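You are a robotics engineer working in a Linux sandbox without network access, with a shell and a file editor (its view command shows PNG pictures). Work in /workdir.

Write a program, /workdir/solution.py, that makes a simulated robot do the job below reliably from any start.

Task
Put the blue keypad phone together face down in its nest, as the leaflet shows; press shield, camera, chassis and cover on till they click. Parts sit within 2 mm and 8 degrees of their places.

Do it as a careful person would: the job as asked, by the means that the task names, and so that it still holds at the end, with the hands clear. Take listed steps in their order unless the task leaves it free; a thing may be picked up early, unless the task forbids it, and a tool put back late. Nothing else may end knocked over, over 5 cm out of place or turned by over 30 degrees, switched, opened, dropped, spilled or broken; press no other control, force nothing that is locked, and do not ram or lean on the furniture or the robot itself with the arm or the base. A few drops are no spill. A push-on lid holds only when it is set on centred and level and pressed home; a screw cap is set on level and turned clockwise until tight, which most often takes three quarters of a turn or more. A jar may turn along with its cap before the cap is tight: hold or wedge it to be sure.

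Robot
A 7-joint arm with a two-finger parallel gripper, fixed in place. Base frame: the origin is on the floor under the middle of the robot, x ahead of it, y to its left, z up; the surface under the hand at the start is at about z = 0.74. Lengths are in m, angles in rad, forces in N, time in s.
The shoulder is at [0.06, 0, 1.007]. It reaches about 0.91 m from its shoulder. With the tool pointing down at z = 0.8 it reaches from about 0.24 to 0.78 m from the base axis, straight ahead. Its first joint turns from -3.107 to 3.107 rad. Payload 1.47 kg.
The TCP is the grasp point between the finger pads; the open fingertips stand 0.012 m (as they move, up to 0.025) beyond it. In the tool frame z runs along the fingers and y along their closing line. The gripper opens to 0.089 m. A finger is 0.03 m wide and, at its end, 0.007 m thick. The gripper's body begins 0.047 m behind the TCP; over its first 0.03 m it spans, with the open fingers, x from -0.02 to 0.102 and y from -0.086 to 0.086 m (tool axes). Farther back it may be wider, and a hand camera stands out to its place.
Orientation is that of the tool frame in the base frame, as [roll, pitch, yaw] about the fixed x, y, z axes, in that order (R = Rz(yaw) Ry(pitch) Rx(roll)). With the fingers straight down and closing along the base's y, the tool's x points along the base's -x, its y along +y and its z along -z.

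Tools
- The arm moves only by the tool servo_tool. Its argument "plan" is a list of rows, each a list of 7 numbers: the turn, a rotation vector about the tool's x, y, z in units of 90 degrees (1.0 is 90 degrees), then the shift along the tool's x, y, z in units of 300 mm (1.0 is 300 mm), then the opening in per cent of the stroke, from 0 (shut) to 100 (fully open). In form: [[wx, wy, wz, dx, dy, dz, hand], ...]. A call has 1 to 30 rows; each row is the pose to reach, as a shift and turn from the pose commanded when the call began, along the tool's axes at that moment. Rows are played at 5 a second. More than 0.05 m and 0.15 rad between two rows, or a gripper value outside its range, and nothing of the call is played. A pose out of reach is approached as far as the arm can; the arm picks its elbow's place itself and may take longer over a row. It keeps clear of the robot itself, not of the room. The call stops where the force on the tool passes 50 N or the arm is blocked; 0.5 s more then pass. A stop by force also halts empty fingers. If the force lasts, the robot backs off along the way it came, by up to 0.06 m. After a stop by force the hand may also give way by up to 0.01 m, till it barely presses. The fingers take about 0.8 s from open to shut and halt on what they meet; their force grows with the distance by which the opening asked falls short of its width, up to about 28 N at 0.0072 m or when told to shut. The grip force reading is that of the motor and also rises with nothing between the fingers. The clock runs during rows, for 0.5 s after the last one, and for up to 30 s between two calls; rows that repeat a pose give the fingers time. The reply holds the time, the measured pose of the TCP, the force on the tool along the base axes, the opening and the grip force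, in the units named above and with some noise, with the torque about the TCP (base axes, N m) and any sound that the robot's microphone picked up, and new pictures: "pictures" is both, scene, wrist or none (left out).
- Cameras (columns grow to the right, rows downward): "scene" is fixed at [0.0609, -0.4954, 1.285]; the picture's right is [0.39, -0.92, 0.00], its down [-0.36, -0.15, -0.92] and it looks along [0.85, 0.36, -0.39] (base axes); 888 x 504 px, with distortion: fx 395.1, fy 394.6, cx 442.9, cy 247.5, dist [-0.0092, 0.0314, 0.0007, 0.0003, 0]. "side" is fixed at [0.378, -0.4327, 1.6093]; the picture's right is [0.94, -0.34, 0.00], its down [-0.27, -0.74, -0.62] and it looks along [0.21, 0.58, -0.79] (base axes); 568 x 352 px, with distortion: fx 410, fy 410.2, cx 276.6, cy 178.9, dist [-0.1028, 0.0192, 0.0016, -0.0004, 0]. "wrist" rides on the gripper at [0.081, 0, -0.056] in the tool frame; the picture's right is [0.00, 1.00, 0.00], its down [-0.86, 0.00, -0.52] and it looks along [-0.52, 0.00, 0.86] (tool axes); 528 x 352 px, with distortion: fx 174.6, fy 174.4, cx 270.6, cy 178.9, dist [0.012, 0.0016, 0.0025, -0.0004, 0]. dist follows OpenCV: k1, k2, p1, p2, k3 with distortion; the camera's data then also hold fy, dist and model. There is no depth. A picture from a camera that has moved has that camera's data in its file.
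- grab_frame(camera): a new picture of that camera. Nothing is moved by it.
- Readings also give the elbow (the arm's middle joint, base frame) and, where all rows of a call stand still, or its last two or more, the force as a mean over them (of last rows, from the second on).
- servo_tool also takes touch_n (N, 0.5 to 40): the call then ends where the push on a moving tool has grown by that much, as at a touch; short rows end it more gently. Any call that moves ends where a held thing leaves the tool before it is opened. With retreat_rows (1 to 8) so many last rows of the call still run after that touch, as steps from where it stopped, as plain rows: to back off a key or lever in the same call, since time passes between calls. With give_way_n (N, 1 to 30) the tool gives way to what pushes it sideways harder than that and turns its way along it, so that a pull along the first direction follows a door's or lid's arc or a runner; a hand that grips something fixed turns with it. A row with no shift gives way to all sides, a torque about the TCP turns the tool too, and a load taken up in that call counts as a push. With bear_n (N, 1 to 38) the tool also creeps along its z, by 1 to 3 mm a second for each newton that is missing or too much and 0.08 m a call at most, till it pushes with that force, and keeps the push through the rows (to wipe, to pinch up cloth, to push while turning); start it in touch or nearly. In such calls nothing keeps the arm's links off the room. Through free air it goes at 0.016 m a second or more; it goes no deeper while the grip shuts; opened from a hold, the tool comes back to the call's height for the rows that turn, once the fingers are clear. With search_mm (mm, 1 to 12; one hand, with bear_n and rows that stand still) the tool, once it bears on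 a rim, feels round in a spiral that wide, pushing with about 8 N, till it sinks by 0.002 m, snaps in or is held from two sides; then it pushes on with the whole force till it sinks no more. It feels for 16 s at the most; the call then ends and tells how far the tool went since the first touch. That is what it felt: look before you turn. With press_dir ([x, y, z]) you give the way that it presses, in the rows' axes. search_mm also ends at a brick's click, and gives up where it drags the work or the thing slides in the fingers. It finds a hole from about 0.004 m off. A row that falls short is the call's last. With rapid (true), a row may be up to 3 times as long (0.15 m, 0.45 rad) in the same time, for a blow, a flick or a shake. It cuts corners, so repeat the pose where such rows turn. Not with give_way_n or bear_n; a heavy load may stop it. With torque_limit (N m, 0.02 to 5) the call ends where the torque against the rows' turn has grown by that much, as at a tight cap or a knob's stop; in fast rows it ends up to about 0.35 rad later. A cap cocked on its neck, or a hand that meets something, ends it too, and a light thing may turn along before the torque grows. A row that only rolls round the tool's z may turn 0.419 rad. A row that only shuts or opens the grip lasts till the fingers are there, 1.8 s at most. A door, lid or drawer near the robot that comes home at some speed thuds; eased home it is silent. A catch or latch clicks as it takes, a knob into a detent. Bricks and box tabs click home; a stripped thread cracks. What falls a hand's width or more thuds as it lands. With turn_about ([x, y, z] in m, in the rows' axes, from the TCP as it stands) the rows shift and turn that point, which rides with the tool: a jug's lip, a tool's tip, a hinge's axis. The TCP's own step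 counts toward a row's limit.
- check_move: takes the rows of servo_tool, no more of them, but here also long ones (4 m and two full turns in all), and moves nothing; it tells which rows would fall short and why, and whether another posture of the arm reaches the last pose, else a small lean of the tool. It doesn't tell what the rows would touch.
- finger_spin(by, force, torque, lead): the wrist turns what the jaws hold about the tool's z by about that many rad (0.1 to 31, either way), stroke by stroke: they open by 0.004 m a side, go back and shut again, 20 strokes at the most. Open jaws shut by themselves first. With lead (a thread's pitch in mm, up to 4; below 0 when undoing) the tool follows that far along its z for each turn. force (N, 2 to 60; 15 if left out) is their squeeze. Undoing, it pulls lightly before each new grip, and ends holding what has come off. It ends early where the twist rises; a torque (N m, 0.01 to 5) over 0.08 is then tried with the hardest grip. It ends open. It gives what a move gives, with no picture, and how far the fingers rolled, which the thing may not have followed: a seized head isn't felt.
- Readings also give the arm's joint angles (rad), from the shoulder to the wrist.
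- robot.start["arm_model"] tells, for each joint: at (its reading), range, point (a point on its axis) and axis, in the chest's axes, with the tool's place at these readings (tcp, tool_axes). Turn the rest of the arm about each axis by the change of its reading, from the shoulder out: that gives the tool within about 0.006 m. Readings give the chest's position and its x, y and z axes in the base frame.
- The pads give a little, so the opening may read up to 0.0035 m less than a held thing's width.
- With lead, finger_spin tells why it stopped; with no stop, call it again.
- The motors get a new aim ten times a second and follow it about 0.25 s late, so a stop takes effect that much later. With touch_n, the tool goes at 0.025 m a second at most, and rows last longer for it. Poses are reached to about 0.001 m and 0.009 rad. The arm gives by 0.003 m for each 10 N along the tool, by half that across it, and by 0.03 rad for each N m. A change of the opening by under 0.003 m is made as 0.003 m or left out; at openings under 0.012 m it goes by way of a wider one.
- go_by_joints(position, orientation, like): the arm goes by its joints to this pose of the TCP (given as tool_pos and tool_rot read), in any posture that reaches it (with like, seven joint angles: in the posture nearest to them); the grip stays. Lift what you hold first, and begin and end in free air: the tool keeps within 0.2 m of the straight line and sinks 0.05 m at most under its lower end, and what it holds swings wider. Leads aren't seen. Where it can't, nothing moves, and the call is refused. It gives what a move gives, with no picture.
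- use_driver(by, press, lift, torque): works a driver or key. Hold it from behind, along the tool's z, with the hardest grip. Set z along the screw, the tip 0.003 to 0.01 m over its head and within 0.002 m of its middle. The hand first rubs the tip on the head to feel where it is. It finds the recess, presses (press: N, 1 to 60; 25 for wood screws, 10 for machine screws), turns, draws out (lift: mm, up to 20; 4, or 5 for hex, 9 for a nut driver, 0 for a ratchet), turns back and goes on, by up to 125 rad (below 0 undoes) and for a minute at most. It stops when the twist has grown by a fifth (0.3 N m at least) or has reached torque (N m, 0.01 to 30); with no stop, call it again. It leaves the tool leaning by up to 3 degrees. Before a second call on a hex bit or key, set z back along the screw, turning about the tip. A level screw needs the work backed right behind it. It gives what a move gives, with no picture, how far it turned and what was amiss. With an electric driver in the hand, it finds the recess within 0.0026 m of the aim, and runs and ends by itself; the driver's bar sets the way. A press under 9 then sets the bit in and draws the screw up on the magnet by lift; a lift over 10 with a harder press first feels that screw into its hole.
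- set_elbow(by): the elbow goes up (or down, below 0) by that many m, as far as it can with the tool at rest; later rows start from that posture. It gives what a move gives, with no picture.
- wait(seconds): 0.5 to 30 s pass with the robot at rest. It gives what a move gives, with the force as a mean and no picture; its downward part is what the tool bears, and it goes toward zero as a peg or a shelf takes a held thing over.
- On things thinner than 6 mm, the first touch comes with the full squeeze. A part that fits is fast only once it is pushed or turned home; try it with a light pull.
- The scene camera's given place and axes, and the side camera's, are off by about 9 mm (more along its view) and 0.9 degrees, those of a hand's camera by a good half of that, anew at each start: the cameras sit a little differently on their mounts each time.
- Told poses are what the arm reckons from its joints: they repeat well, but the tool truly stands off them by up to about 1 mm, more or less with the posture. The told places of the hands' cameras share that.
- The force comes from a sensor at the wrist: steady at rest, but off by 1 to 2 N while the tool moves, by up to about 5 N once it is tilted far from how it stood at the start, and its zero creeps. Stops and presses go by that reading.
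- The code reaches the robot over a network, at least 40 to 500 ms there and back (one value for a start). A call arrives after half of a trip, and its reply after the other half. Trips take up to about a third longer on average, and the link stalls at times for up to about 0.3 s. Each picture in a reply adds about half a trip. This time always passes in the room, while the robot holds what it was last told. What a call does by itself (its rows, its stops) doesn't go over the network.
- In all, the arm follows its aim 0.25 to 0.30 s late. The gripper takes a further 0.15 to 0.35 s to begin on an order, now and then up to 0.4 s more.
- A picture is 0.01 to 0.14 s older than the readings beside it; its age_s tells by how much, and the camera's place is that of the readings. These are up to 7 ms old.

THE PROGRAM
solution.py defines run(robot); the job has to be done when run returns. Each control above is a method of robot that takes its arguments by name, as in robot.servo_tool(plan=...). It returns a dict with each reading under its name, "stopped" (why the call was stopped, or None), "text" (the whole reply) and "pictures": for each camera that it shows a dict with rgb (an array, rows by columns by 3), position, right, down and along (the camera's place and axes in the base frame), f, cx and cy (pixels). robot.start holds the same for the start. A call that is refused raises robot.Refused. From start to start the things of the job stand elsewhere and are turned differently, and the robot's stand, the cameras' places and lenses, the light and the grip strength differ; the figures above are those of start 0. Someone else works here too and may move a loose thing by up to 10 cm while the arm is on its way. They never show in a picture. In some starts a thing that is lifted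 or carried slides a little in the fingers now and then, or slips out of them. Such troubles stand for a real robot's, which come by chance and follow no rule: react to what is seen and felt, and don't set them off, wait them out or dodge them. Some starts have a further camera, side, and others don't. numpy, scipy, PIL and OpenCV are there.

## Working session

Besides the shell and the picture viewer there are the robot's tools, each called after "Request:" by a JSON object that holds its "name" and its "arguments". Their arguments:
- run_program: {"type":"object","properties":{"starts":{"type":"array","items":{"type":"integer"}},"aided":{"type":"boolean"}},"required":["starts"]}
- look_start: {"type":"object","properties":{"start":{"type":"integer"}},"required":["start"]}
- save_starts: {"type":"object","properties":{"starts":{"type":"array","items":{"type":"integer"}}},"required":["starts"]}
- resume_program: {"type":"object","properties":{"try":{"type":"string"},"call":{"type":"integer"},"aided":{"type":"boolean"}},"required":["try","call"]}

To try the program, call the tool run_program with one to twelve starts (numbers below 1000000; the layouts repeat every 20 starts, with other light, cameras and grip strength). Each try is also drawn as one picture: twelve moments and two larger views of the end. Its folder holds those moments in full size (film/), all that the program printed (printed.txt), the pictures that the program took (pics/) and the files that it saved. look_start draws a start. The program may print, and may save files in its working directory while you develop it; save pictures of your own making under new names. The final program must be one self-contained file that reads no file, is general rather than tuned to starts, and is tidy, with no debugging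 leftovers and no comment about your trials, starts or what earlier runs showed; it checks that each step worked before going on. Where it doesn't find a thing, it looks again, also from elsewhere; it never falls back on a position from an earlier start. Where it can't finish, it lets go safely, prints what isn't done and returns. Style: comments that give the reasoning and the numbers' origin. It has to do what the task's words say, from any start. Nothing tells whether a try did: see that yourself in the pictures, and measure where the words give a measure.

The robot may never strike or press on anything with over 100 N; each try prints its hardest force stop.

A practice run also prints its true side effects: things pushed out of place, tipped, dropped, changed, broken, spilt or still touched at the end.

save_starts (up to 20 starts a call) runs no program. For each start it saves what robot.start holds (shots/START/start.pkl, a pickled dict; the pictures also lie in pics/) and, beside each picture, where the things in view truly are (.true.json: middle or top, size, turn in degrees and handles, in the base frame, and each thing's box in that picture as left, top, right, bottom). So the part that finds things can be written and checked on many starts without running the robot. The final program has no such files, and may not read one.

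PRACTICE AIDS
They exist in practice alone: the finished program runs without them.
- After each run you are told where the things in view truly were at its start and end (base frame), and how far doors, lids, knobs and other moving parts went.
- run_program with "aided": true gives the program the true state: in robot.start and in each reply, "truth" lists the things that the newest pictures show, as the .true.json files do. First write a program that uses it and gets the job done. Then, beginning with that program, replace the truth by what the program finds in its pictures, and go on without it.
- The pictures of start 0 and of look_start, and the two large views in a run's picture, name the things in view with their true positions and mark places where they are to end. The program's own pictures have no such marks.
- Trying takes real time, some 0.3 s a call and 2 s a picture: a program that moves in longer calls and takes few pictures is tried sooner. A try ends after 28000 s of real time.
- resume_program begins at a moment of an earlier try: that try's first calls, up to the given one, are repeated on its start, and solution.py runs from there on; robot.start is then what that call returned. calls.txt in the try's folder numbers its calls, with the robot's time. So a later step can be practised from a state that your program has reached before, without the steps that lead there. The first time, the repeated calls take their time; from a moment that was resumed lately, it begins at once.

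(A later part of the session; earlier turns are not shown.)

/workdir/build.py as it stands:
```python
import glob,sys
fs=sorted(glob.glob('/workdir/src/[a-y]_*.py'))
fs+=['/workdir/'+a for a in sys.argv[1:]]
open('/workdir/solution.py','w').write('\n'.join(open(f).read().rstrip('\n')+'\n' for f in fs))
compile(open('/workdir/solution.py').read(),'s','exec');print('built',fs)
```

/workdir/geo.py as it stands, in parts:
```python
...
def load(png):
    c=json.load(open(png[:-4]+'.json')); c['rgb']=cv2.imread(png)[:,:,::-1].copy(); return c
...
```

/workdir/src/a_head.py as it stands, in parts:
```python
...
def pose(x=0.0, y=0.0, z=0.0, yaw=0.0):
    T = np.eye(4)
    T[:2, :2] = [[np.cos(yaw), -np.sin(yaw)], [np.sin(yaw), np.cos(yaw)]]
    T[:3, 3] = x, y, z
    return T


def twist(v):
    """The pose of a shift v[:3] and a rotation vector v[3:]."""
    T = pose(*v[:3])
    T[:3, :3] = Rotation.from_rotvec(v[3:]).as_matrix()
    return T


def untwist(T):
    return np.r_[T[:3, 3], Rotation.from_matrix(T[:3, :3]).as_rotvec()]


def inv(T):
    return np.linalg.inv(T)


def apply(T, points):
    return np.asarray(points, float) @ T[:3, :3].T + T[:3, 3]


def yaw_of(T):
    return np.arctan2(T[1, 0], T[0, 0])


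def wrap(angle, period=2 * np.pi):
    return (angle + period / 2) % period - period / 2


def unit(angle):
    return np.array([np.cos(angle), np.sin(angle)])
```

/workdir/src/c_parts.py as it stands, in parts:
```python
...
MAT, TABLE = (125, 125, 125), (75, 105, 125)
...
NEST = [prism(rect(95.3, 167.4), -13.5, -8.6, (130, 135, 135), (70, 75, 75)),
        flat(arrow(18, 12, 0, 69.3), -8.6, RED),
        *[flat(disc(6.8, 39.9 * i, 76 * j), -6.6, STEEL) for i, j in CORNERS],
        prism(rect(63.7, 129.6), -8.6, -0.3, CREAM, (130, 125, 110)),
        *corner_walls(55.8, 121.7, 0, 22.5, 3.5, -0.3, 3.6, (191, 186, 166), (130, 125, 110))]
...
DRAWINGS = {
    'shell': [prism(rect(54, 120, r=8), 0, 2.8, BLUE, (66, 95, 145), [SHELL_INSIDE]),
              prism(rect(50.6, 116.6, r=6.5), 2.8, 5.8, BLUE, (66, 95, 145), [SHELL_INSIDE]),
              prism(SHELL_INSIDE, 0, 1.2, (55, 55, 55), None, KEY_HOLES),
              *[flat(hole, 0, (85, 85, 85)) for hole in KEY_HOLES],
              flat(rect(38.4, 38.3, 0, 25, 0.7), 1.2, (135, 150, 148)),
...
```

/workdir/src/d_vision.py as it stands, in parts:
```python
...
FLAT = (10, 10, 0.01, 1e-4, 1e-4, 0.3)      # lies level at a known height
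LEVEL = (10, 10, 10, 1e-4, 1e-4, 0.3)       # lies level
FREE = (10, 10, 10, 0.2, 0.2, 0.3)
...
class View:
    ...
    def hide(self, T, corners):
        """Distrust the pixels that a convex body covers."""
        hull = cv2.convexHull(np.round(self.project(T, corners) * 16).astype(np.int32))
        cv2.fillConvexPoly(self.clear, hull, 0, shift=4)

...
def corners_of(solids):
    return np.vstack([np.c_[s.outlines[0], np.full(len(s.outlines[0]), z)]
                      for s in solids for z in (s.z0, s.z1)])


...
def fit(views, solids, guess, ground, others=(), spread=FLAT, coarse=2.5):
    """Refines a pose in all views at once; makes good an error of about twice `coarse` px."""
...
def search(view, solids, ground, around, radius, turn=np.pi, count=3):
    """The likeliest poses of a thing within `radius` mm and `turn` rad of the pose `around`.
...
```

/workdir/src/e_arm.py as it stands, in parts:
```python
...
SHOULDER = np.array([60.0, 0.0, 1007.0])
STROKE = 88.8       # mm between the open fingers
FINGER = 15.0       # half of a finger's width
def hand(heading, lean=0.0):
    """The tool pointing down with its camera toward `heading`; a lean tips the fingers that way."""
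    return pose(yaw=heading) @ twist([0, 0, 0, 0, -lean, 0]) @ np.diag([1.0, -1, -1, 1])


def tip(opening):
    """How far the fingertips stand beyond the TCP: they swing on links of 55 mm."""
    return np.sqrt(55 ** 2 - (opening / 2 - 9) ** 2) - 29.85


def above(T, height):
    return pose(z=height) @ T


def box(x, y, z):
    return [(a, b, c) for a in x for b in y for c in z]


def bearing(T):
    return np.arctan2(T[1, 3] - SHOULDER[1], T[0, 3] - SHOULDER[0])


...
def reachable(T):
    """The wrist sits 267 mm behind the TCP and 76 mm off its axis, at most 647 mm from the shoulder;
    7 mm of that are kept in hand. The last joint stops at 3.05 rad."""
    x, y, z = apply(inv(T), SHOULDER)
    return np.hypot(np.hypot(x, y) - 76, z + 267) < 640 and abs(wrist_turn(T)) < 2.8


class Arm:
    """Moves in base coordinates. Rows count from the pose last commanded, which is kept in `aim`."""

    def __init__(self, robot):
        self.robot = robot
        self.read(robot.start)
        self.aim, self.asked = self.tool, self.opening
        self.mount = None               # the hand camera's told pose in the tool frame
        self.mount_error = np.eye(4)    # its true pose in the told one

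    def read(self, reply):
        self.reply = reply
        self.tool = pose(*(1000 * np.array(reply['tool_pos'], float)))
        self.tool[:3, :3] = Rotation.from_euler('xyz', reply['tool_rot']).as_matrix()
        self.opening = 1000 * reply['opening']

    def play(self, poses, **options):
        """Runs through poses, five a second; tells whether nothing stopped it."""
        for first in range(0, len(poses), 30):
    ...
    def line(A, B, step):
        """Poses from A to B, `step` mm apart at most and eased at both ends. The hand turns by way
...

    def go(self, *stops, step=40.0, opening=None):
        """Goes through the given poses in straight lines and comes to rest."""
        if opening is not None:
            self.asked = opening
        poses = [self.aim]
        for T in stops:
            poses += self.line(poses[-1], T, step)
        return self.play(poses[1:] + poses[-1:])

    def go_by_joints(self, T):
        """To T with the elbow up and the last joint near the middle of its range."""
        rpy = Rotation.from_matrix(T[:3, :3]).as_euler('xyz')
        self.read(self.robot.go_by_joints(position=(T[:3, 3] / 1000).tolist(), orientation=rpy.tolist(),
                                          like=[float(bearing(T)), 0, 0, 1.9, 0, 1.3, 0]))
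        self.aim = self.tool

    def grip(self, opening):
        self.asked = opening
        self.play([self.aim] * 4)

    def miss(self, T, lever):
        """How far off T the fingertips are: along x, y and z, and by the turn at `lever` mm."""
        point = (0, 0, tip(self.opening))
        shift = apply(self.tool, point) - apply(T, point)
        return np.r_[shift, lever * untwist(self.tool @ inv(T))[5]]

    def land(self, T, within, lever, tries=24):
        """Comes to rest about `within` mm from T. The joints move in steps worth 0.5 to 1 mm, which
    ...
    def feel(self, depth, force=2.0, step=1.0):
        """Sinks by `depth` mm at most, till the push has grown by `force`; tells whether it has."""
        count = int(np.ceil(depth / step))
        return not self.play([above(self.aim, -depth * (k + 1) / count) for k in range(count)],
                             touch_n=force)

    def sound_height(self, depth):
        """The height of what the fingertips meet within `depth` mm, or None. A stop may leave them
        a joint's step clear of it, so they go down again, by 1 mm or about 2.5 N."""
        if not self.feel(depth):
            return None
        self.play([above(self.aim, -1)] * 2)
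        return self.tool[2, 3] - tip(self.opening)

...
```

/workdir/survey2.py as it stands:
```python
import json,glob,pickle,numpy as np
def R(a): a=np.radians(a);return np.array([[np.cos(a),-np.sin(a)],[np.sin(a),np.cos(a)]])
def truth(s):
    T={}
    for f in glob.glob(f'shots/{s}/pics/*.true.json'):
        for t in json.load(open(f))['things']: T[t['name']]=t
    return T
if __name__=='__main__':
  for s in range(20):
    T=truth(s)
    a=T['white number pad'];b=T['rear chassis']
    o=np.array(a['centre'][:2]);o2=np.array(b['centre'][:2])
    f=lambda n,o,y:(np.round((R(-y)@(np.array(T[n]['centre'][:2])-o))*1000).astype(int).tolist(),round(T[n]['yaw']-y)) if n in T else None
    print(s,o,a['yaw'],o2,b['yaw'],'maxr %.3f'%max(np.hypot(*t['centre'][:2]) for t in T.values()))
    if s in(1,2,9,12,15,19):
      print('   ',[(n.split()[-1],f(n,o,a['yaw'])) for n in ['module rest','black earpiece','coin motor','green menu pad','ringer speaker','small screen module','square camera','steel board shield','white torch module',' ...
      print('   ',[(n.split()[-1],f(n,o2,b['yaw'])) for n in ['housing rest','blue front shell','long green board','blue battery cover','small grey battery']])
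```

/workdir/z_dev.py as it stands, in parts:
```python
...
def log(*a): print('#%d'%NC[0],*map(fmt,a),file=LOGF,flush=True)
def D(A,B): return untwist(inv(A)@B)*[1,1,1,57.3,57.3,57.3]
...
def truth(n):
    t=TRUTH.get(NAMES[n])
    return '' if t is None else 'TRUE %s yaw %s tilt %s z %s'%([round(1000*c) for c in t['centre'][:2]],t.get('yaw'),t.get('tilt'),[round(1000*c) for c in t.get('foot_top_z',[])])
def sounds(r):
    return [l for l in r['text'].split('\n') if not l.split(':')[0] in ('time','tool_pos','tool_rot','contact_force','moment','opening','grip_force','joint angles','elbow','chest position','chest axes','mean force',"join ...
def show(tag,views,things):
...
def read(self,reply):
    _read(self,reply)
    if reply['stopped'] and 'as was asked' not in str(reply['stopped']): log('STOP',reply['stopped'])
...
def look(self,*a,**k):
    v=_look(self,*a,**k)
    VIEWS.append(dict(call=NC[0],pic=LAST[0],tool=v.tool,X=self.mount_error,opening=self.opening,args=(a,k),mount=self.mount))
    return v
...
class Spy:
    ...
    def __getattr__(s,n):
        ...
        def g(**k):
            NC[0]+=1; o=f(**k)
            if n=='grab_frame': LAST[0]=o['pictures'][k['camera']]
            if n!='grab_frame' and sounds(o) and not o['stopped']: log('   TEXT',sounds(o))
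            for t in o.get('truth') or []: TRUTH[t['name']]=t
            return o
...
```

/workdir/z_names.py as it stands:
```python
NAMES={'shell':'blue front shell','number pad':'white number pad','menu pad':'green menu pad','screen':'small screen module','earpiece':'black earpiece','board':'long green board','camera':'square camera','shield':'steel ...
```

```bash
cd /workdir && cp -r src src_v1 && python - <<'E'
s=open('/workdir/src/e_arm.py').read()
s=s.replace('''class Arm:
''','''class Hitch(Exception):
    """A step went wrong, and may be tried again."""


class Arm:
''')
s=s.replace('''    def go(self, *stops, step=40.0, opening=None):
        """Goes through the given poses in straight lines and comes to rest."""
        if opening is not None:
            self.asked = opening
        poses = [self.aim]
        for T in stops:
            poses += self.line(poses[-1], T, step)
        return self.play(poses[1:] + poses[-1:])
''','''    def go(self, *stops, step=25.0, opening=None, **options):
        """Goes through the given poses in straight lines and comes to rest."""
        if opening is not None:
            self.asked = opening
        poses = [self.aim]
        for T in stops:
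            poses += self.line(poses[-1], T, step)
        if not self.play(poses[1:] + poses[-1:], **options):
            raise Hitch(self.reply['stopped'])
''')
s=s.replace('''        self.opening = 1000 * reply['opening']
''','''        self.opening = 1000 * reply['opening']
        self.force = np.array(reply['contact_force'], float)
        self.clicks += sum(reply.get('text', '').count(word) for word in ('snap', 'click'))
''')
s=s.replace('''        self.robot = robot
        self.read(robot.start)
''','''        self.robot = robot
        self.clicks = 0
        self.read(robot.start)
''')
s=s.replace('''    def grip(self, opening):
        self.asked = opening
        self.play([self.aim] * 4)
''','''    def grip(self, opening):
        self.asked = opening
        self.play([self.aim] * 5)

    def holds(self):
        """Empty fingers get to within 0.7 mm of the opening asked."""
        return self.opening > self.asked + 1.8
''')
s=s.replace('''def bearing(T):''','''def raised(T, height):
    """The tool pose T, lifted if need be so that no corner of a fingertip is under `height`."""
    lowest = apply(T, box((-FINGER, FINGER), (0,), (tip(18),)))[:, 2].min()
    return above(T, max(0, height - lowest))


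def bearing(T):''')
open('/workdir/src/e_arm.py','w').write(s)
E
cat > src/f_job.py <<'E'

# ---------------------------------------------------------------------------------------------
# The parts in the leaflet's order, and how to hold them
# ---------------------------------------------------------------------------------------------

Q = np.pi / 2

# size: width, length and height.      seat: its place in its carrier's frame, clicked home.
# turn, shift: the hand's heading off the part's y, and its offset that way, which keep the fingers
#     off what already sits round the seat.
# tips: the fingertips' height over the part's foot. The pads end 1.5 mm short of the tips, so the
#     tips go about 3.5 mm down the part's side.
# rim, deck: how high over the seat its fence stands, and what lies under the fingers there.
# pat: where shut fingers meet this part and no other.
Part = namedtuple('Part', 'size carrier seat turn shift tips rim deck pat')
PARTS = {
    'shell':      Part((54, 120, 5.8), 'nest', (0, 0, 0), 0, 0, 0.3, 3.6, 0, (0, 25, 1.2)),
    'menu pad':   Part((42, 15, 4), 'shell', (0, -5.5, 0), 0, 0, 0.3, 1.2, 5.8, (0, 0, 3.9)),
    'number pad': Part((42, 39, 4), 'shell', (0, -33, 0), 0, 0, 0.3, 1.2, 5.8, (0, 0, 3.9)),
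    'earpiece':   Part((16, 7, 3), 'shell', (0, 51.3, 1.2), 0, -10, -0.6, 1.5, 1.5, (0, -2.5, 2.7)),
    'screen':     Part((41, 41, 3), 'shell', (0, 25, 1.2), 0, 0, -0.6, 1.5, 4.6, (0, 0, 2.7)),
    'board':      Part((48, 114, 1), 'shell', (0, 0, 4.2), 0, 0, -2.3, 1.6, 1.6, (0, -27, 1)),
    'camera':     Part((9, 9, 5), 'board', (0, 47.3, 1), 0, -8, 1.0, 1.4, 1.4, (0, 0, 4.2)),
    'shield':     Part((30, 16, 3), 'board', (0, 27.2, 1), 0, 0, -0.4, 1.4, 1.4, (0, 0, 3)),
    'motor':      Part((10, 10, 4), 'board', (-15.1, 47.3, 1), -Q, -7, 0.4, 1.4, 3, (-10, 0, 3.9)),
    'torch':      Part((10, 8, 5), 'board', (15.1, 47.3, 1), Q, -7, 0.8, 1.4, 3, (10, 0, 4.2)),
    'SIM':        Part((25, 15, 1), 'board', (0, -9, 1), 0, 0, -2.3, 1.5, 1.5, (0, 0, 1.3)),
    'speaker':    Part((22, 15, 4), 'board', (0, -46.3, 1), 0, 0, 0.4, 1.4, 1.4, (0, 0, 4.1)),
    'chassis':    Part((54, 120, 7.5), 'shell', (0, 0, 3.6), 0, 0, 1.8, 4, 0, (0, 0, 7.5)),
    'battery':    Part((34, 50, 5), 'chassis', (0, -9.2, 4.9), 0, 0, 1.3, 2.7, 2.7, (0, 0, 5)),
    'cover':      Part((54, 120, 6), 'chassis', (0, 0, 5.4), 0, 0, 2.0, 4.5, 0, (0, 0, 6)),
}
PUSH_FITS = ('camera', 'shield', 'chassis', 'cover')
PROUD = 1.1             # a push fit stands this much higher till it has clicked
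SQUEEZE = 3.5           # asking for this much under a part's width grips it with about 18 N
NEST_FLOOR = 754.0      # roughly, 14 mm over the table; it is then felt
REST, ON_MAT, ON_TABLE = -1.0, -11.0, -14.0     # where a loose part can lie, from the nest's floor

Grip = namedtuple('Grip', 'tool width')         # the tool's pose in the part's frame; the opening


class Unfinished(Exception):
    """The job can't be brought to its end."""


def is_long(name):
    return PARTS[name].size[1] > 100


def grip_on(name, lean, shift, skew=0.0):
    """A grip across the part. A leaning finger dips only its near corner, the toe; that goes 4 mm
    past the point to be held."""
    part = PARTS[name]
    heading = Q + part.turn + skew
    toe = 4.0 if lean else FINGER
    width = part.size[1 if part.turn else 0] / np.cos(skew) + 2 * toe * abs(np.tan(skew))
    held = pose(*(shift * unit(Q + part.turn)), part.tips)
    return Grip(held @ hand(heading, lean) @ pose(FINGER - toe, 0, -tip(width)), width)


def spread_for(name, spread):
    """The motor is round: pictures tell nothing of its turn."""
    return spread[:5] + (1e-4,) if name == 'motor' else spread


# ---------------------------------------------------------------------------------------------
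# The job
# ---------------------------------------------------------------------------------------------

class Assembly:
    def __init__(self, robot):
        self.arm = Arm(robot)
        self.nest = None
        self.placed = {}        # poses of what sits in the nest
        self.spots = {}         # where each loose part was last seen
        self.back = 125.0       # how far behind the nest's middle the table is known to be free

    # --- getting about

    def travel(self, T, opening=None, **options):
        """To T, crossing with the fingertips 7 mm over the finished phone, the highest thing here."""
        A, height = self.arm.aim, (self.nest[2, 3] if self.nest is not None else NEST_FLOOR) + 24
        stops = [raised(P, height) for P in (A, T) if raised(P, height)[2, 3] > P[2, 3] + 1]
        if np.linalg.norm(A[:2, 3] - T[:2, 3]) < 8:
            stops = []
        self.arm.go(*stops, T, opening=opening, **options)

    def over(self, point, H, height):
        """The tool, turned like H, with its camera straight over `point` and its tips `height` up."""
        T = H.copy()
        T[:2, 3] = point[:2] - (T[:3, :3] @ (self.arm.mount @ self.arm.mount_error)[:3, 3])[:2]
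        T[2, 3] = point[2]
        return raised(T, point[2] + height)

    def roomy(self, T):
        """The camera's housing must clear the leaflet, which leans back by 25 degrees."""
        housing = box((self.arm.mount[0, 3] + 25,), (-20, 20), (-47,))
        x, y, z = apply(inv(self.nest) @ T, housing).T
        return (y < self.back + 0.47 * (z - ON_TABLE)).all() and (x > -405).all()

    def top_view(self, name, T, grip, opening=None, width=0.0):
        """A picture from straight over a part, or over its seat. Taking both alike cancels most of
        what error is left in the camera's place. The lens sees only 14 degrees ahead of straight
        down, so it goes toward a long part's far end."""
        H = T @ grip.tool
        ahead = max(0, PARTS[name].size[1] / 2 - 18) * unit(yaw_of(H))
        self.travel(self.over(T[:3, 3] + (*ahead, 0), H, 26), opening)
        return self.arm.look(width)

    # --- the nest

    def find_nest(self):
        """Looks ahead and to both sides from close by the robot, where there is surely room."""
        arm = self.arm
        for k, heading in enumerate((0.4, 1.1, -0.3, 1.8, -1.0)):
            T = pose(400, 60, 1020) @ hand(heading, 0.75)
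            if k == 0:
                arm.go_by_joints(T)
            arm.go(T, opening=STROKE)
            view = arm.look(margin=6)
            around = pose(*(SHOULDER[:2] + 500 * unit(heading)), NEST_FLOOR)
            fits = [fit([view], NEST, T, TABLE) for _, T in search(view, NEST, TABLE, around, 500)]
            best = max(fits, key=lambda f: f.score * f.seen, default=None)
            log('nest?', heading, best and (best.score, best.seen, best.pose))
            if best and best.score * best.seen > 0.55:
                T = best.pose
                return T if T[:2, 1] @ unit(bearing(T)) > 0 else T @ pose(yaw=np.pi)
        raise Unfinished('the nest is not in sight')

    def calibrate(self, nest):
        """The hand camera sits several mm off its told place. Five looks at the nest from all sides
        and a touch on its floor give that error and the nest's pose together."""
        arm = self.arm
        views, fits = [], []
        for turn, lean, height, ahead in [(0, 0.3, 85, 15), (1.4, 0, 45, 15), (-1.4, 0, 45, 15),
                                          (0, 0.45, 36, 0), (0, 0, 35, 60)]:
            heading = yaw_of(nest) + Q + turn
            self.travel(self.over(nest[:3, 3] + (*(ahead * unit(heading)), 0), hand(heading, lean), height))
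            view = arm.look(margin=6)
            (_, guess), = search(view, NEST, TABLE, nest, 40, 0.15, 1)
            f = fit([view], NEST, guess, TABLE, spread=LEVEL, coarse=4)
            f = fit([view], NEST, f.pose, TABLE, spread=FREE, coarse=0)
            log('cal', f.score, f.seen, f.pose)
            if not views:
                nest = pose(*f.pose[:2, 3], NEST_FLOOR, yaw_of(f.pose))
            views.append(view)
            fits.append(f)
        self.travel(above(nest, tip(0) + 10) @ hand(Q), opening=0)
        arm.grip(0)
        floor = arm.sound_height(20)
        if floor is None:
            raise Unfinished('no floor is felt in the nest')
        arm.go(above(arm.aim, 20))
        sights = [inv(view.camera) @ f.pose for view, f in zip(views, fits)]
        spread = np.diag([0.1, 0.1, 0.1, 5e-4, 5e-4, 5e-4]) ** 2
        weights = [np.linalg.cholesky(inv(inv(f.info) + spread)).T for f in fits]

        def misses(p):
            T = pose(p[6], p[7], floor, p[8])
            return np.concatenate([W @ untwist(inv(view.told @ twist(p[:6]) @ sight) @ T)
                                   for view, sight, W in zip(views, sights, weights)])

        p = least_squares(misses, [0] * 6 + [*nest[:2, 3], yaw_of(nest)], loss='soft_l1', f_scale=2,
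                          x_scale=[1, 1, 1, 0.01, 0.01, 0.01, 1, 1, 0.01]).x
        arm.mount_error = twist(p[:6])
        self.nest = pose(p[6], p[7], floor, p[8])
        log('X', p[:3], np.degrees(p[3:6]), 'nest', self.nest, 'res', np.array([np.linalg.norm(D(view.told @ twist(p[:6]) @ sight, self.nest)[:3]) for view, sight in zip(views, sights)]))

    # --- finding parts

    def look_round(self, points):
        """Pictures from over the given points of the nest's frame."""
        views = []
        for x, y in points:
            self.travel(self.over(apply(self.nest, (x, y, 0)), self.nest @ hand(Q, 0.3), 42), STROKE)
            views.append(self.arm.look())
        return views

    def survey(self):
        """Finds the parts on their rests left and right of the nest. The leaflet stands at least
        70 mm behind the last row of them."""
        views = self.look_round([(-215, 40), (-215, -90), (215, -90), (215, 40)])
        for name in PARTS:
            found = []
            for view in views:
                yaw = yaw_of(self.nest) + (Q if name == 'cover' else 0)
                around = pose(*view.camera[:2, 3], self.nest[2, 3] + REST, yaw)
                found += search(view, DRAWINGS[name], MAT, around, 170, 0 if name == 'motor' else 0.5)
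            found.sort(key=lambda c: -c[0])
            self.spots[name] = [T for _, T in found[:4]]
            log('survey', name, [(round(s, 2), apply(inv(self.nest), T[:3, 3])[:2].round()) for s, T in found[:3]], truth(name))
        rows = [apply(inv(self.nest), self.spots[name][0][:3, 3])[1]
                for name in ('number pad', 'screen', 'battery', 'cover')]
        self.back = max(self.back, max(rows) + 70)

    def scene(self, name, T):
        """The ground's colour at T, and the other things there."""
        if np.linalg.norm(T[:2, 3] - self.nest[:2, 3]) > 100:
            return MAT, []
        return TABLE, [(NEST, self.nest)] + [(DRAWINGS[n], P) for n, P in self.placed.items() if n != name]

    def locate(self, name):
        solids = DRAWINGS[name]
        for T in self.spots[name]:
            grip = self.plan_grip(name, T) or grip_on(name, 0.3, 0)
            view = self.top_view(name, T, grip, min(STROKE, grip.width + 12))
            (s, T), = search(view, solids, MAT, T, 25, 0 if name == 'motor' else 0.3, 1)
            f = fit([view], solids, T, MAT, spread=spread_for(name, FLAT), coarse=4)
            log('==', name, s, f.score, f.seen, f.pose, truth(name))
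            show(f'{name}_a', [view], [(solids, f.pose)])
            if f.score > 0.45:
                return f.pose, view
        raise Unfinished(f'the {name} is not in sight')

    # --- picking and placing

    def seat(self, name):
        carrier = PARTS[name].carrier
        return self.placed.get(carrier, self.nest) @ pose(*PARTS[name].seat)

    def plan_grip(self, name, T, skews=(0.0,)):
        """The most upright and central grip that the arm reaches both at T and at the seat."""
        part = PARTS[name]
        options = []
        for lean in (0, 0.15, 0.25, 0.35, 0.45, 0.55):
            shifts = (0, -10, -20) if is_long(name) else (0,) if lean else (part.shift, -10)
            options += [(lean + abs(shift) / 150 + abs(skew), lean, shift, skew)
                        for shift in shifts for skew in skews]
        for _, lean, shift, skew in sorted(options):
            grip = grip_on(name, lean, shift, skew)
            if all(reachable(P @ grip.tool) and self.roomy(P @ grip.tool) for P in (T, self.seat(name))):
                log('grip', name, lean, shift, skew)
                return grip
        return None

    def close_on(self, name, T, grip, top):
        """Brings the open fingers round the part, if a second look shows it still there."""
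        arm, solids = self.arm, DRAWINGS[name]
        self.travel(above(T @ grip.tool, 12), min(STROKE, grip.width + 12), step=12)
        slant = arm.look()
        f = fit([top, slant], solids, T, MAT, spread=spread_for(name, LEVEL), coarse=1.5)
        log('  located', f.score, D(T, f.pose), truth(name))
        show(f'{name}_b', [slant], [(solids, f.pose)])
        if f.score < 0.35 or np.linalg.norm(f.pose[:3, 3] - T[:3, 3]) > 3:
            raise Hitch(f'the {name} is not where it was')
        arm.go(above(T @ grip.tool, 4), step=8)
        arm.go(T @ grip.tool, step=2, touch_n=3)
        arm.land(T @ grip.tool, 0.45, 5)

    def swing(self, name, T, top):
        """A long part that lies across the arm's way is out of reach for a square grip. Taken
        askew, it is turned on its rails till it points at the robot."""
        arm = self.arm
        off = wrap(bearing(T) - yaw_of(T) - Q, np.pi)
        grip = self.plan_grip(name, T, np.sign(off) * np.arange(0.1, 0.65, 0.1))
        if grip is None:
            raise Unfinished(f'the {name} is out of reach')
        self.close_on(name, T, grip, top)
        arm.grip(PARTS[name].size[0] - SQUEEZE)
        log('  skew grip', np.degrees(off), arm.opening, arm.reply['grip_force'], arm.force)
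        f = fit([arm.look()], DRAWINGS[name], T, MAT, coarse=4)
        turned = np.arcsin(min(1, PARTS[name].size[0] / arm.opening))
        log('  after closing', f.score, D(T, f.pose), truth(name))
        turn = np.sign(off) * max(0.15, abs(off) - 0.6)
        G = inv(T) @ arm.aim
        arm.play([above(T, 1) @ pose(yaw=t * turn) @ G for t in np.linspace(0, 1, 14)] + [T @ pose(yaw=turn) @ G])
        arm.grip(STROKE)
        arm.go(above(arm.aim, 15), step=5)
        view = arm.look()
        (s, T), = search(view, DRAWINGS[name], MAT, T @ pose(yaw=turn), 30, 0.8, 1)
        log('  swung', s, T, truth(name))
        self.spots[name] = [T]

    def pick(self, name, T, grip, top):
        """Takes the part. Gives its pose in the tool's frame, and how the camera sees it there."""
        arm, part, solids = self.arm, PARTS[name], DRAWINGS[name]
        self.close_on(name, T, grip, top)
        arm.grip(grip.width - SQUEEZE)
        log('  gripped', arm.opening, arm.reply['grip_force'], arm.force, arm.miss(T @ grip.tool, 50))
        if not arm.holds():
            raise Hitch(f'the {name} got away')
        view = arm.look(grip.width, 0.5)
        # The pads centre the part and square it; along them it stays where it lay.
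        x, _, z, _, pitch, _ = untwist(inv(T @ grip.tool) @ view.tool)
        held = inv(grip.tool @ twist([x, 0, z, 0, pitch, 0]))
        f = fit([view], solids, view.tool @ held, MAT, spread=spread_for(name, FLAT), coarse=0)
        log('  in grip', f.score, D(view.tool @ held, f.pose), truth(name), view.tool @ held)
        show(f'{name}_c', [view], [(solids, f.pose)])
        arm.go(above(arm.aim, 8), step=3)
        return held, inv(view.tool) @ f.pose

    def refit(self, carrier, views):
        """Follows the phone, which shifts in its nest: first as a whole, then the carrier alone."""
        if carrier == 'nest':
            return
        shell = self.placed['shell']
        whole = [s._replace(outlines=[apply(inv(shell) @ P, np.c_[o, 0 * o[:, 0]])[:, :2] for o in s.outlines],
                            z0=s.z0 + P[2, 3] - shell[2, 3], z1=s.z1 + P[2, 3] - shell[2, 3])
                 for n, P in self.placed.items() for s in DRAWINGS[n]]
        f = fit(views, whole, shell, TABLE, [(NEST, self.nest)], spread=(1, 1, 0.01, 1e-4, 1e-4, 0.01), coarse=1.5)
        log('  whole', f.score, f.seen, D(shell, f.pose))
        self.placed = {n: f.pose @ inv(shell) @ P for n, P in self.placed.items()}
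        T = self.placed[carrier]
        f = fit(views, DRAWINGS[carrier], T, *self.scene(carrier, T), spread=(0.4, 0.4, 0.01, 1e-4, 1e-4, 0.004), coarse=0)
        log('  carrier', f.score, f.seen, D(T, f.pose), 'in nest', D(self.nest, f.pose)[[0, 1, 5]])
        self.placed = {n: f.pose @ inv(T) @ P if carrier in (n, PARTS[n].carrier) else P for n, P in self.placed.items()}

    def place(self, name, grip, held, sight):
        arm, part, solids = self.arm, PARTS[name], DRAWINGS[name]
        view = self.top_view(name, self.seat(name), grip, width=grip.width)
        if not arm.holds():
            raise Hitch(f'the {name} slipped out')
        T = view.tool @ sight
        f = fit([view], solids, T, *self.scene(name, T), spread=spread_for(name, (3, 3, 0.01, 1e-4, 1e-4, 0.1)), coarse=1.5)
        log('  carried', f.score, D(T, f.pose), arm.opening, arm.reply['grip_force'], truth(name), view.tool @ held)
        show(f'{name}_d', [view], [(solids, f.pose)])
        view.hide(f.pose, corners_of(solids))
        self.refit(part.carrier, [view])
        goal = self.seat(name) @ inv(held)
        toe = apply(inv(held), box((-FINGER, FINGER), (0,), (tip(grip.width),)))[:, 2].min()
        lift = max(part.rim, part.deck - toe) + 0.7
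        lever = max(part.size) / 2
        self.travel(above(goal, lift + 4), step=20)
        ok = arm.land(above(goal, lift), 0.2, lever)
        log('  hover', ok, arm.miss(goal, lever), arm.force)
        if not arm.holds():
            raise Hitch(f'the {name} slipped out')
        if part.deck == 0:
            arm.feel(lift + 2, step=0.8)
            log('  touch', arm.miss(goal, lever), arm.force)
        v2 = arm.look(grip.width, 0.5)
        log('  before release', truth(name), v2.tool @ held)
        show(f'{name}_e', [v2], [(solids, v2.tool @ sight)])
        arm.grip(grip.width + 5)
        arm.go(above(arm.aim, 8), step=3)

    # --- seating

    def inspect(self, name, grip):
        """Where the part lies, seen from its seat."""
        solids = DRAWINGS[name]
        lift = pose(z=PROUD if name in PUSH_FITS else 0)
        view = self.top_view(name, self.seat(name), grip)
        T = self.seat(name) @ lift
        f = fit([view], solids, T, *self.scene(name, T), spread=spread_for(name, FLAT), coarse=2.5)
        show(f'{name}_f', [view], [(solids, f.pose)])
        log('  RESULT', f.score, D(T, f.pose)[[0, 1, 5]], truth(name))
        return f.pose

    def pat(self, name, T):
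        """Sets the fingertips on the part at T; gives how much higher it stands than when home."""
        arm = self.arm
        opening = 38 if name == 'chassis' else 0
        P = T @ pose(*PARTS[name].pat) @ pose(z=tip(opening)) @ hand(Q if name in ('camera', 'chassis') else 0)
        self.travel(above(P, 9), opening)
        arm.grip(opening)
        arm.land(above(P, 4), 0.5, 1)
        height = arm.sound_height(10)
        if height is None:
            raise Hitch(f'the {name} is not felt in its seat')
        return height - self.seat(name)[2, 3] - PARTS[name].pat[2]

    def press(self, name):
        """Presses harder step by step till the click. The arm gives outward under load and would
        drag the part, so each step also eases off the sideways force."""
        arm = self.arm
        heard, z, last = arm.clicks, arm.tool[2, 3], 3
        for force in (8, 13, 18, 23, 28, 33, 38):
            side = 0.15 * arm.force[:2] - 0.07 * (force - last) * unit(bearing(arm.aim))
            arm.play([pose(*(side * k / 3)) @ arm.aim for k in (1, 2, 3, 3)], bear_n=force)
            last = force
            log('  press', force, arm.tool[2, 3] - z, arm.force)
            if arm.clicks > heard:
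                break
        arm.aim = arm.tool
        arm.go(above(arm.aim, 5), step=3)
        return arm.clicks > heard

    def install(self, name):
        T, top = self.locate(name)
        grip = self.plan_grip(name, T)
        while grip is None:
            self.swing(name, T, top)
            T, top = self.locate(name)
            grip = self.plan_grip(name, T)
        self.place(name, grip, *self.pick(name, T, grip, top))
        T = self.inspect(name, grip)
        log('  PAT', self.pat(name, T), self.arm.force)
        if name in PUSH_FITS:
            log('  CLICK', self.press(name))
            log('  PAT', self.pat(name, T), self.arm.force)
        self.arm.go(above(self.arm.aim, 10), step=4)
        self.placed[name] = pose(*T[:2, 3], self.seat(name)[2, 3], yaw_of(T))
        if name == 'shield':
            self.spots['motor'] = [pose(*P[:3, 3], yaw_of(self.spots['shield'][0])) for P in self.spots['motor']]

    def run(self):
        self.calibrate(self.find_nest())
        self.survey()
        for name in PARTS:
            self.install(name)


def run(robot):
    job = Assembly(robot)
    try:
        job.run()
    except (Unfinished, Hitch) as why:
        print('Not done:', why)
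        job.arm.aim = job.arm.tool
        job.arm.go(above(job.arm.aim, 60), opening=STROKE)
        job.arm.look()
E
python - <<'E'
s=open('/workdir/z_dev.py').read()
s=s.replace("if n!='grab_frame' and sounds(o) and not o['stopped']: log('   TEXT',sounds(o))","if n!='grab_frame' and [l for l in sounds(o) if not l.startswith('stopped')]: log('   TEXT',[l for l in sounds(o) if not l.startswith('stopped')])")
open('/workdir/z_dev.py','w').write(s)
E
python build.py z_dev.py >/dev/null; cat > t6.py <<'E'
from dev2 import *
import dev2
from survey2 import truth as TR
import z_names
N=pickle.load(open('nests.pkl','rb'))
got=[]
dev2.log=lambda *a: got.append(a)
for s in range(20):
    Tr=TR(s);j=Assembly.__new__(Assembly);j.nest=above(N[s],1);j.placed={};j.arm=types.SimpleNamespace(mount=pose(86))
    Ts={n:pose(*(np.array(Tr[f]['centre'][:2])*1000),753,np.radians(Tr[f]['yaw'])) for n,f in z_names.NAMES.items() if f in Tr}
    j.back=max(125,70+max(apply(inv(j.nest),Ts[n][:3,3])[1] for n in ('number pad','screen','battery','cover') if n in Ts))
    out=[]
    for n,T in Ts.items():
        g=j.plan_grip(n,T)
        if g is None:
            off=wrap(bearing(T)-yaw_of(T)-Q,np.pi);g=j.plan_grip(n,T,np.sign(off)*np.arange(.1,.65,.1))
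            out.append(('SWING',n,g and np.round(got[-1][2:],2).tolist(),g and round(g.width)))
            g=j.plan_grip(n,T@pose(yaw=np.sign(off)*max(.15,abs(off)-.6)));out.append(g and got[-1][2:4])
        elif got[-1][2:4]!=(0,PARTS[n].shift): out.append((n,*got[-1][2:4]))
    print(s,round(j.back),out)
E
python t6.py
```

```text
0 164 [('battery', 0, -10), ('cover', 0.55, -20)]
1 162 [('number pad', 0.25, 0), ('screen', 0.25, 0), ('shield', 0.25, 0), ('battery', 0.15, 0), ('SWING', 'cover', [0.55, -10.0, -0.1], 55), (0.35, -10)]
2 125 [('shield', 0, -10)]
3 151 [('number pad', 0, -10), ('shield', 0.25, 0), ('cover', 0.35, 0)]
4 125 [('earpiece', 0.15, 0), ('shield', 0.15, 0), ('battery', 0.15, 0), ('SWING', 'cover', [0.45, 0.0, -0.2], 57), (0.35, 0)]
5 188 [('number pad', 0, -10), ('screen', 0, -10), ('shield', 0, -10), ('cover', 0, -20)]
6 143 [('board', 0.15, -10), ('shield', 0.15, 0), ('cover', 0.45, 0)]
7 196 [('number pad', 0.25, 0), ('screen', 0.15, 0), ('shield', 0.25, 0), ('battery', 0.35, 0), ('SWING', 'cover', [0.55, 0.0, -0.6], 71), (0.45, -10)]
8 125 []
9 125 [('shield', 0.25, 0)]
10 125 []
11 125 []
12 125 [('battery', 0.25, 0), ('SWING', 'cover', [0.55, 0.0, -0.3], 59), (0.45, 0)]
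13 165 [('cover', 0.15, -10)]
14 125 [('shield', 0.25, 0)]
15 196 [('number pad', 0, -10), ('shield', 0.25, 0), ('battery', 0.35, 0), ('SWING', 'cover', [0.55, 0.0, -0.6], 71), (0.45, -10)]
16 161 [('board', 0, -10), ('battery', 0.25, 0), ('SWING', 'cover', [0.55, -10.0, -0.5], 66), (0.55, 0)]
17 125 [('number pad', 0.15, 0), ('shield', 0.25, 0), ('cover', 0.25, -20)]
18 154 [('cover', 0, -20)]
19 125 [('screen', 0.15, 0), ('earpiece', 0.25, 0), ('camera', 0.25, 0), ('shield', 0.15, 0), ('SWING', 'motor', None, None), None, ('SWING', 'torch', [0.35, 0.0, -0.4], 12), None, ('cover', 0.35, -10)]
```

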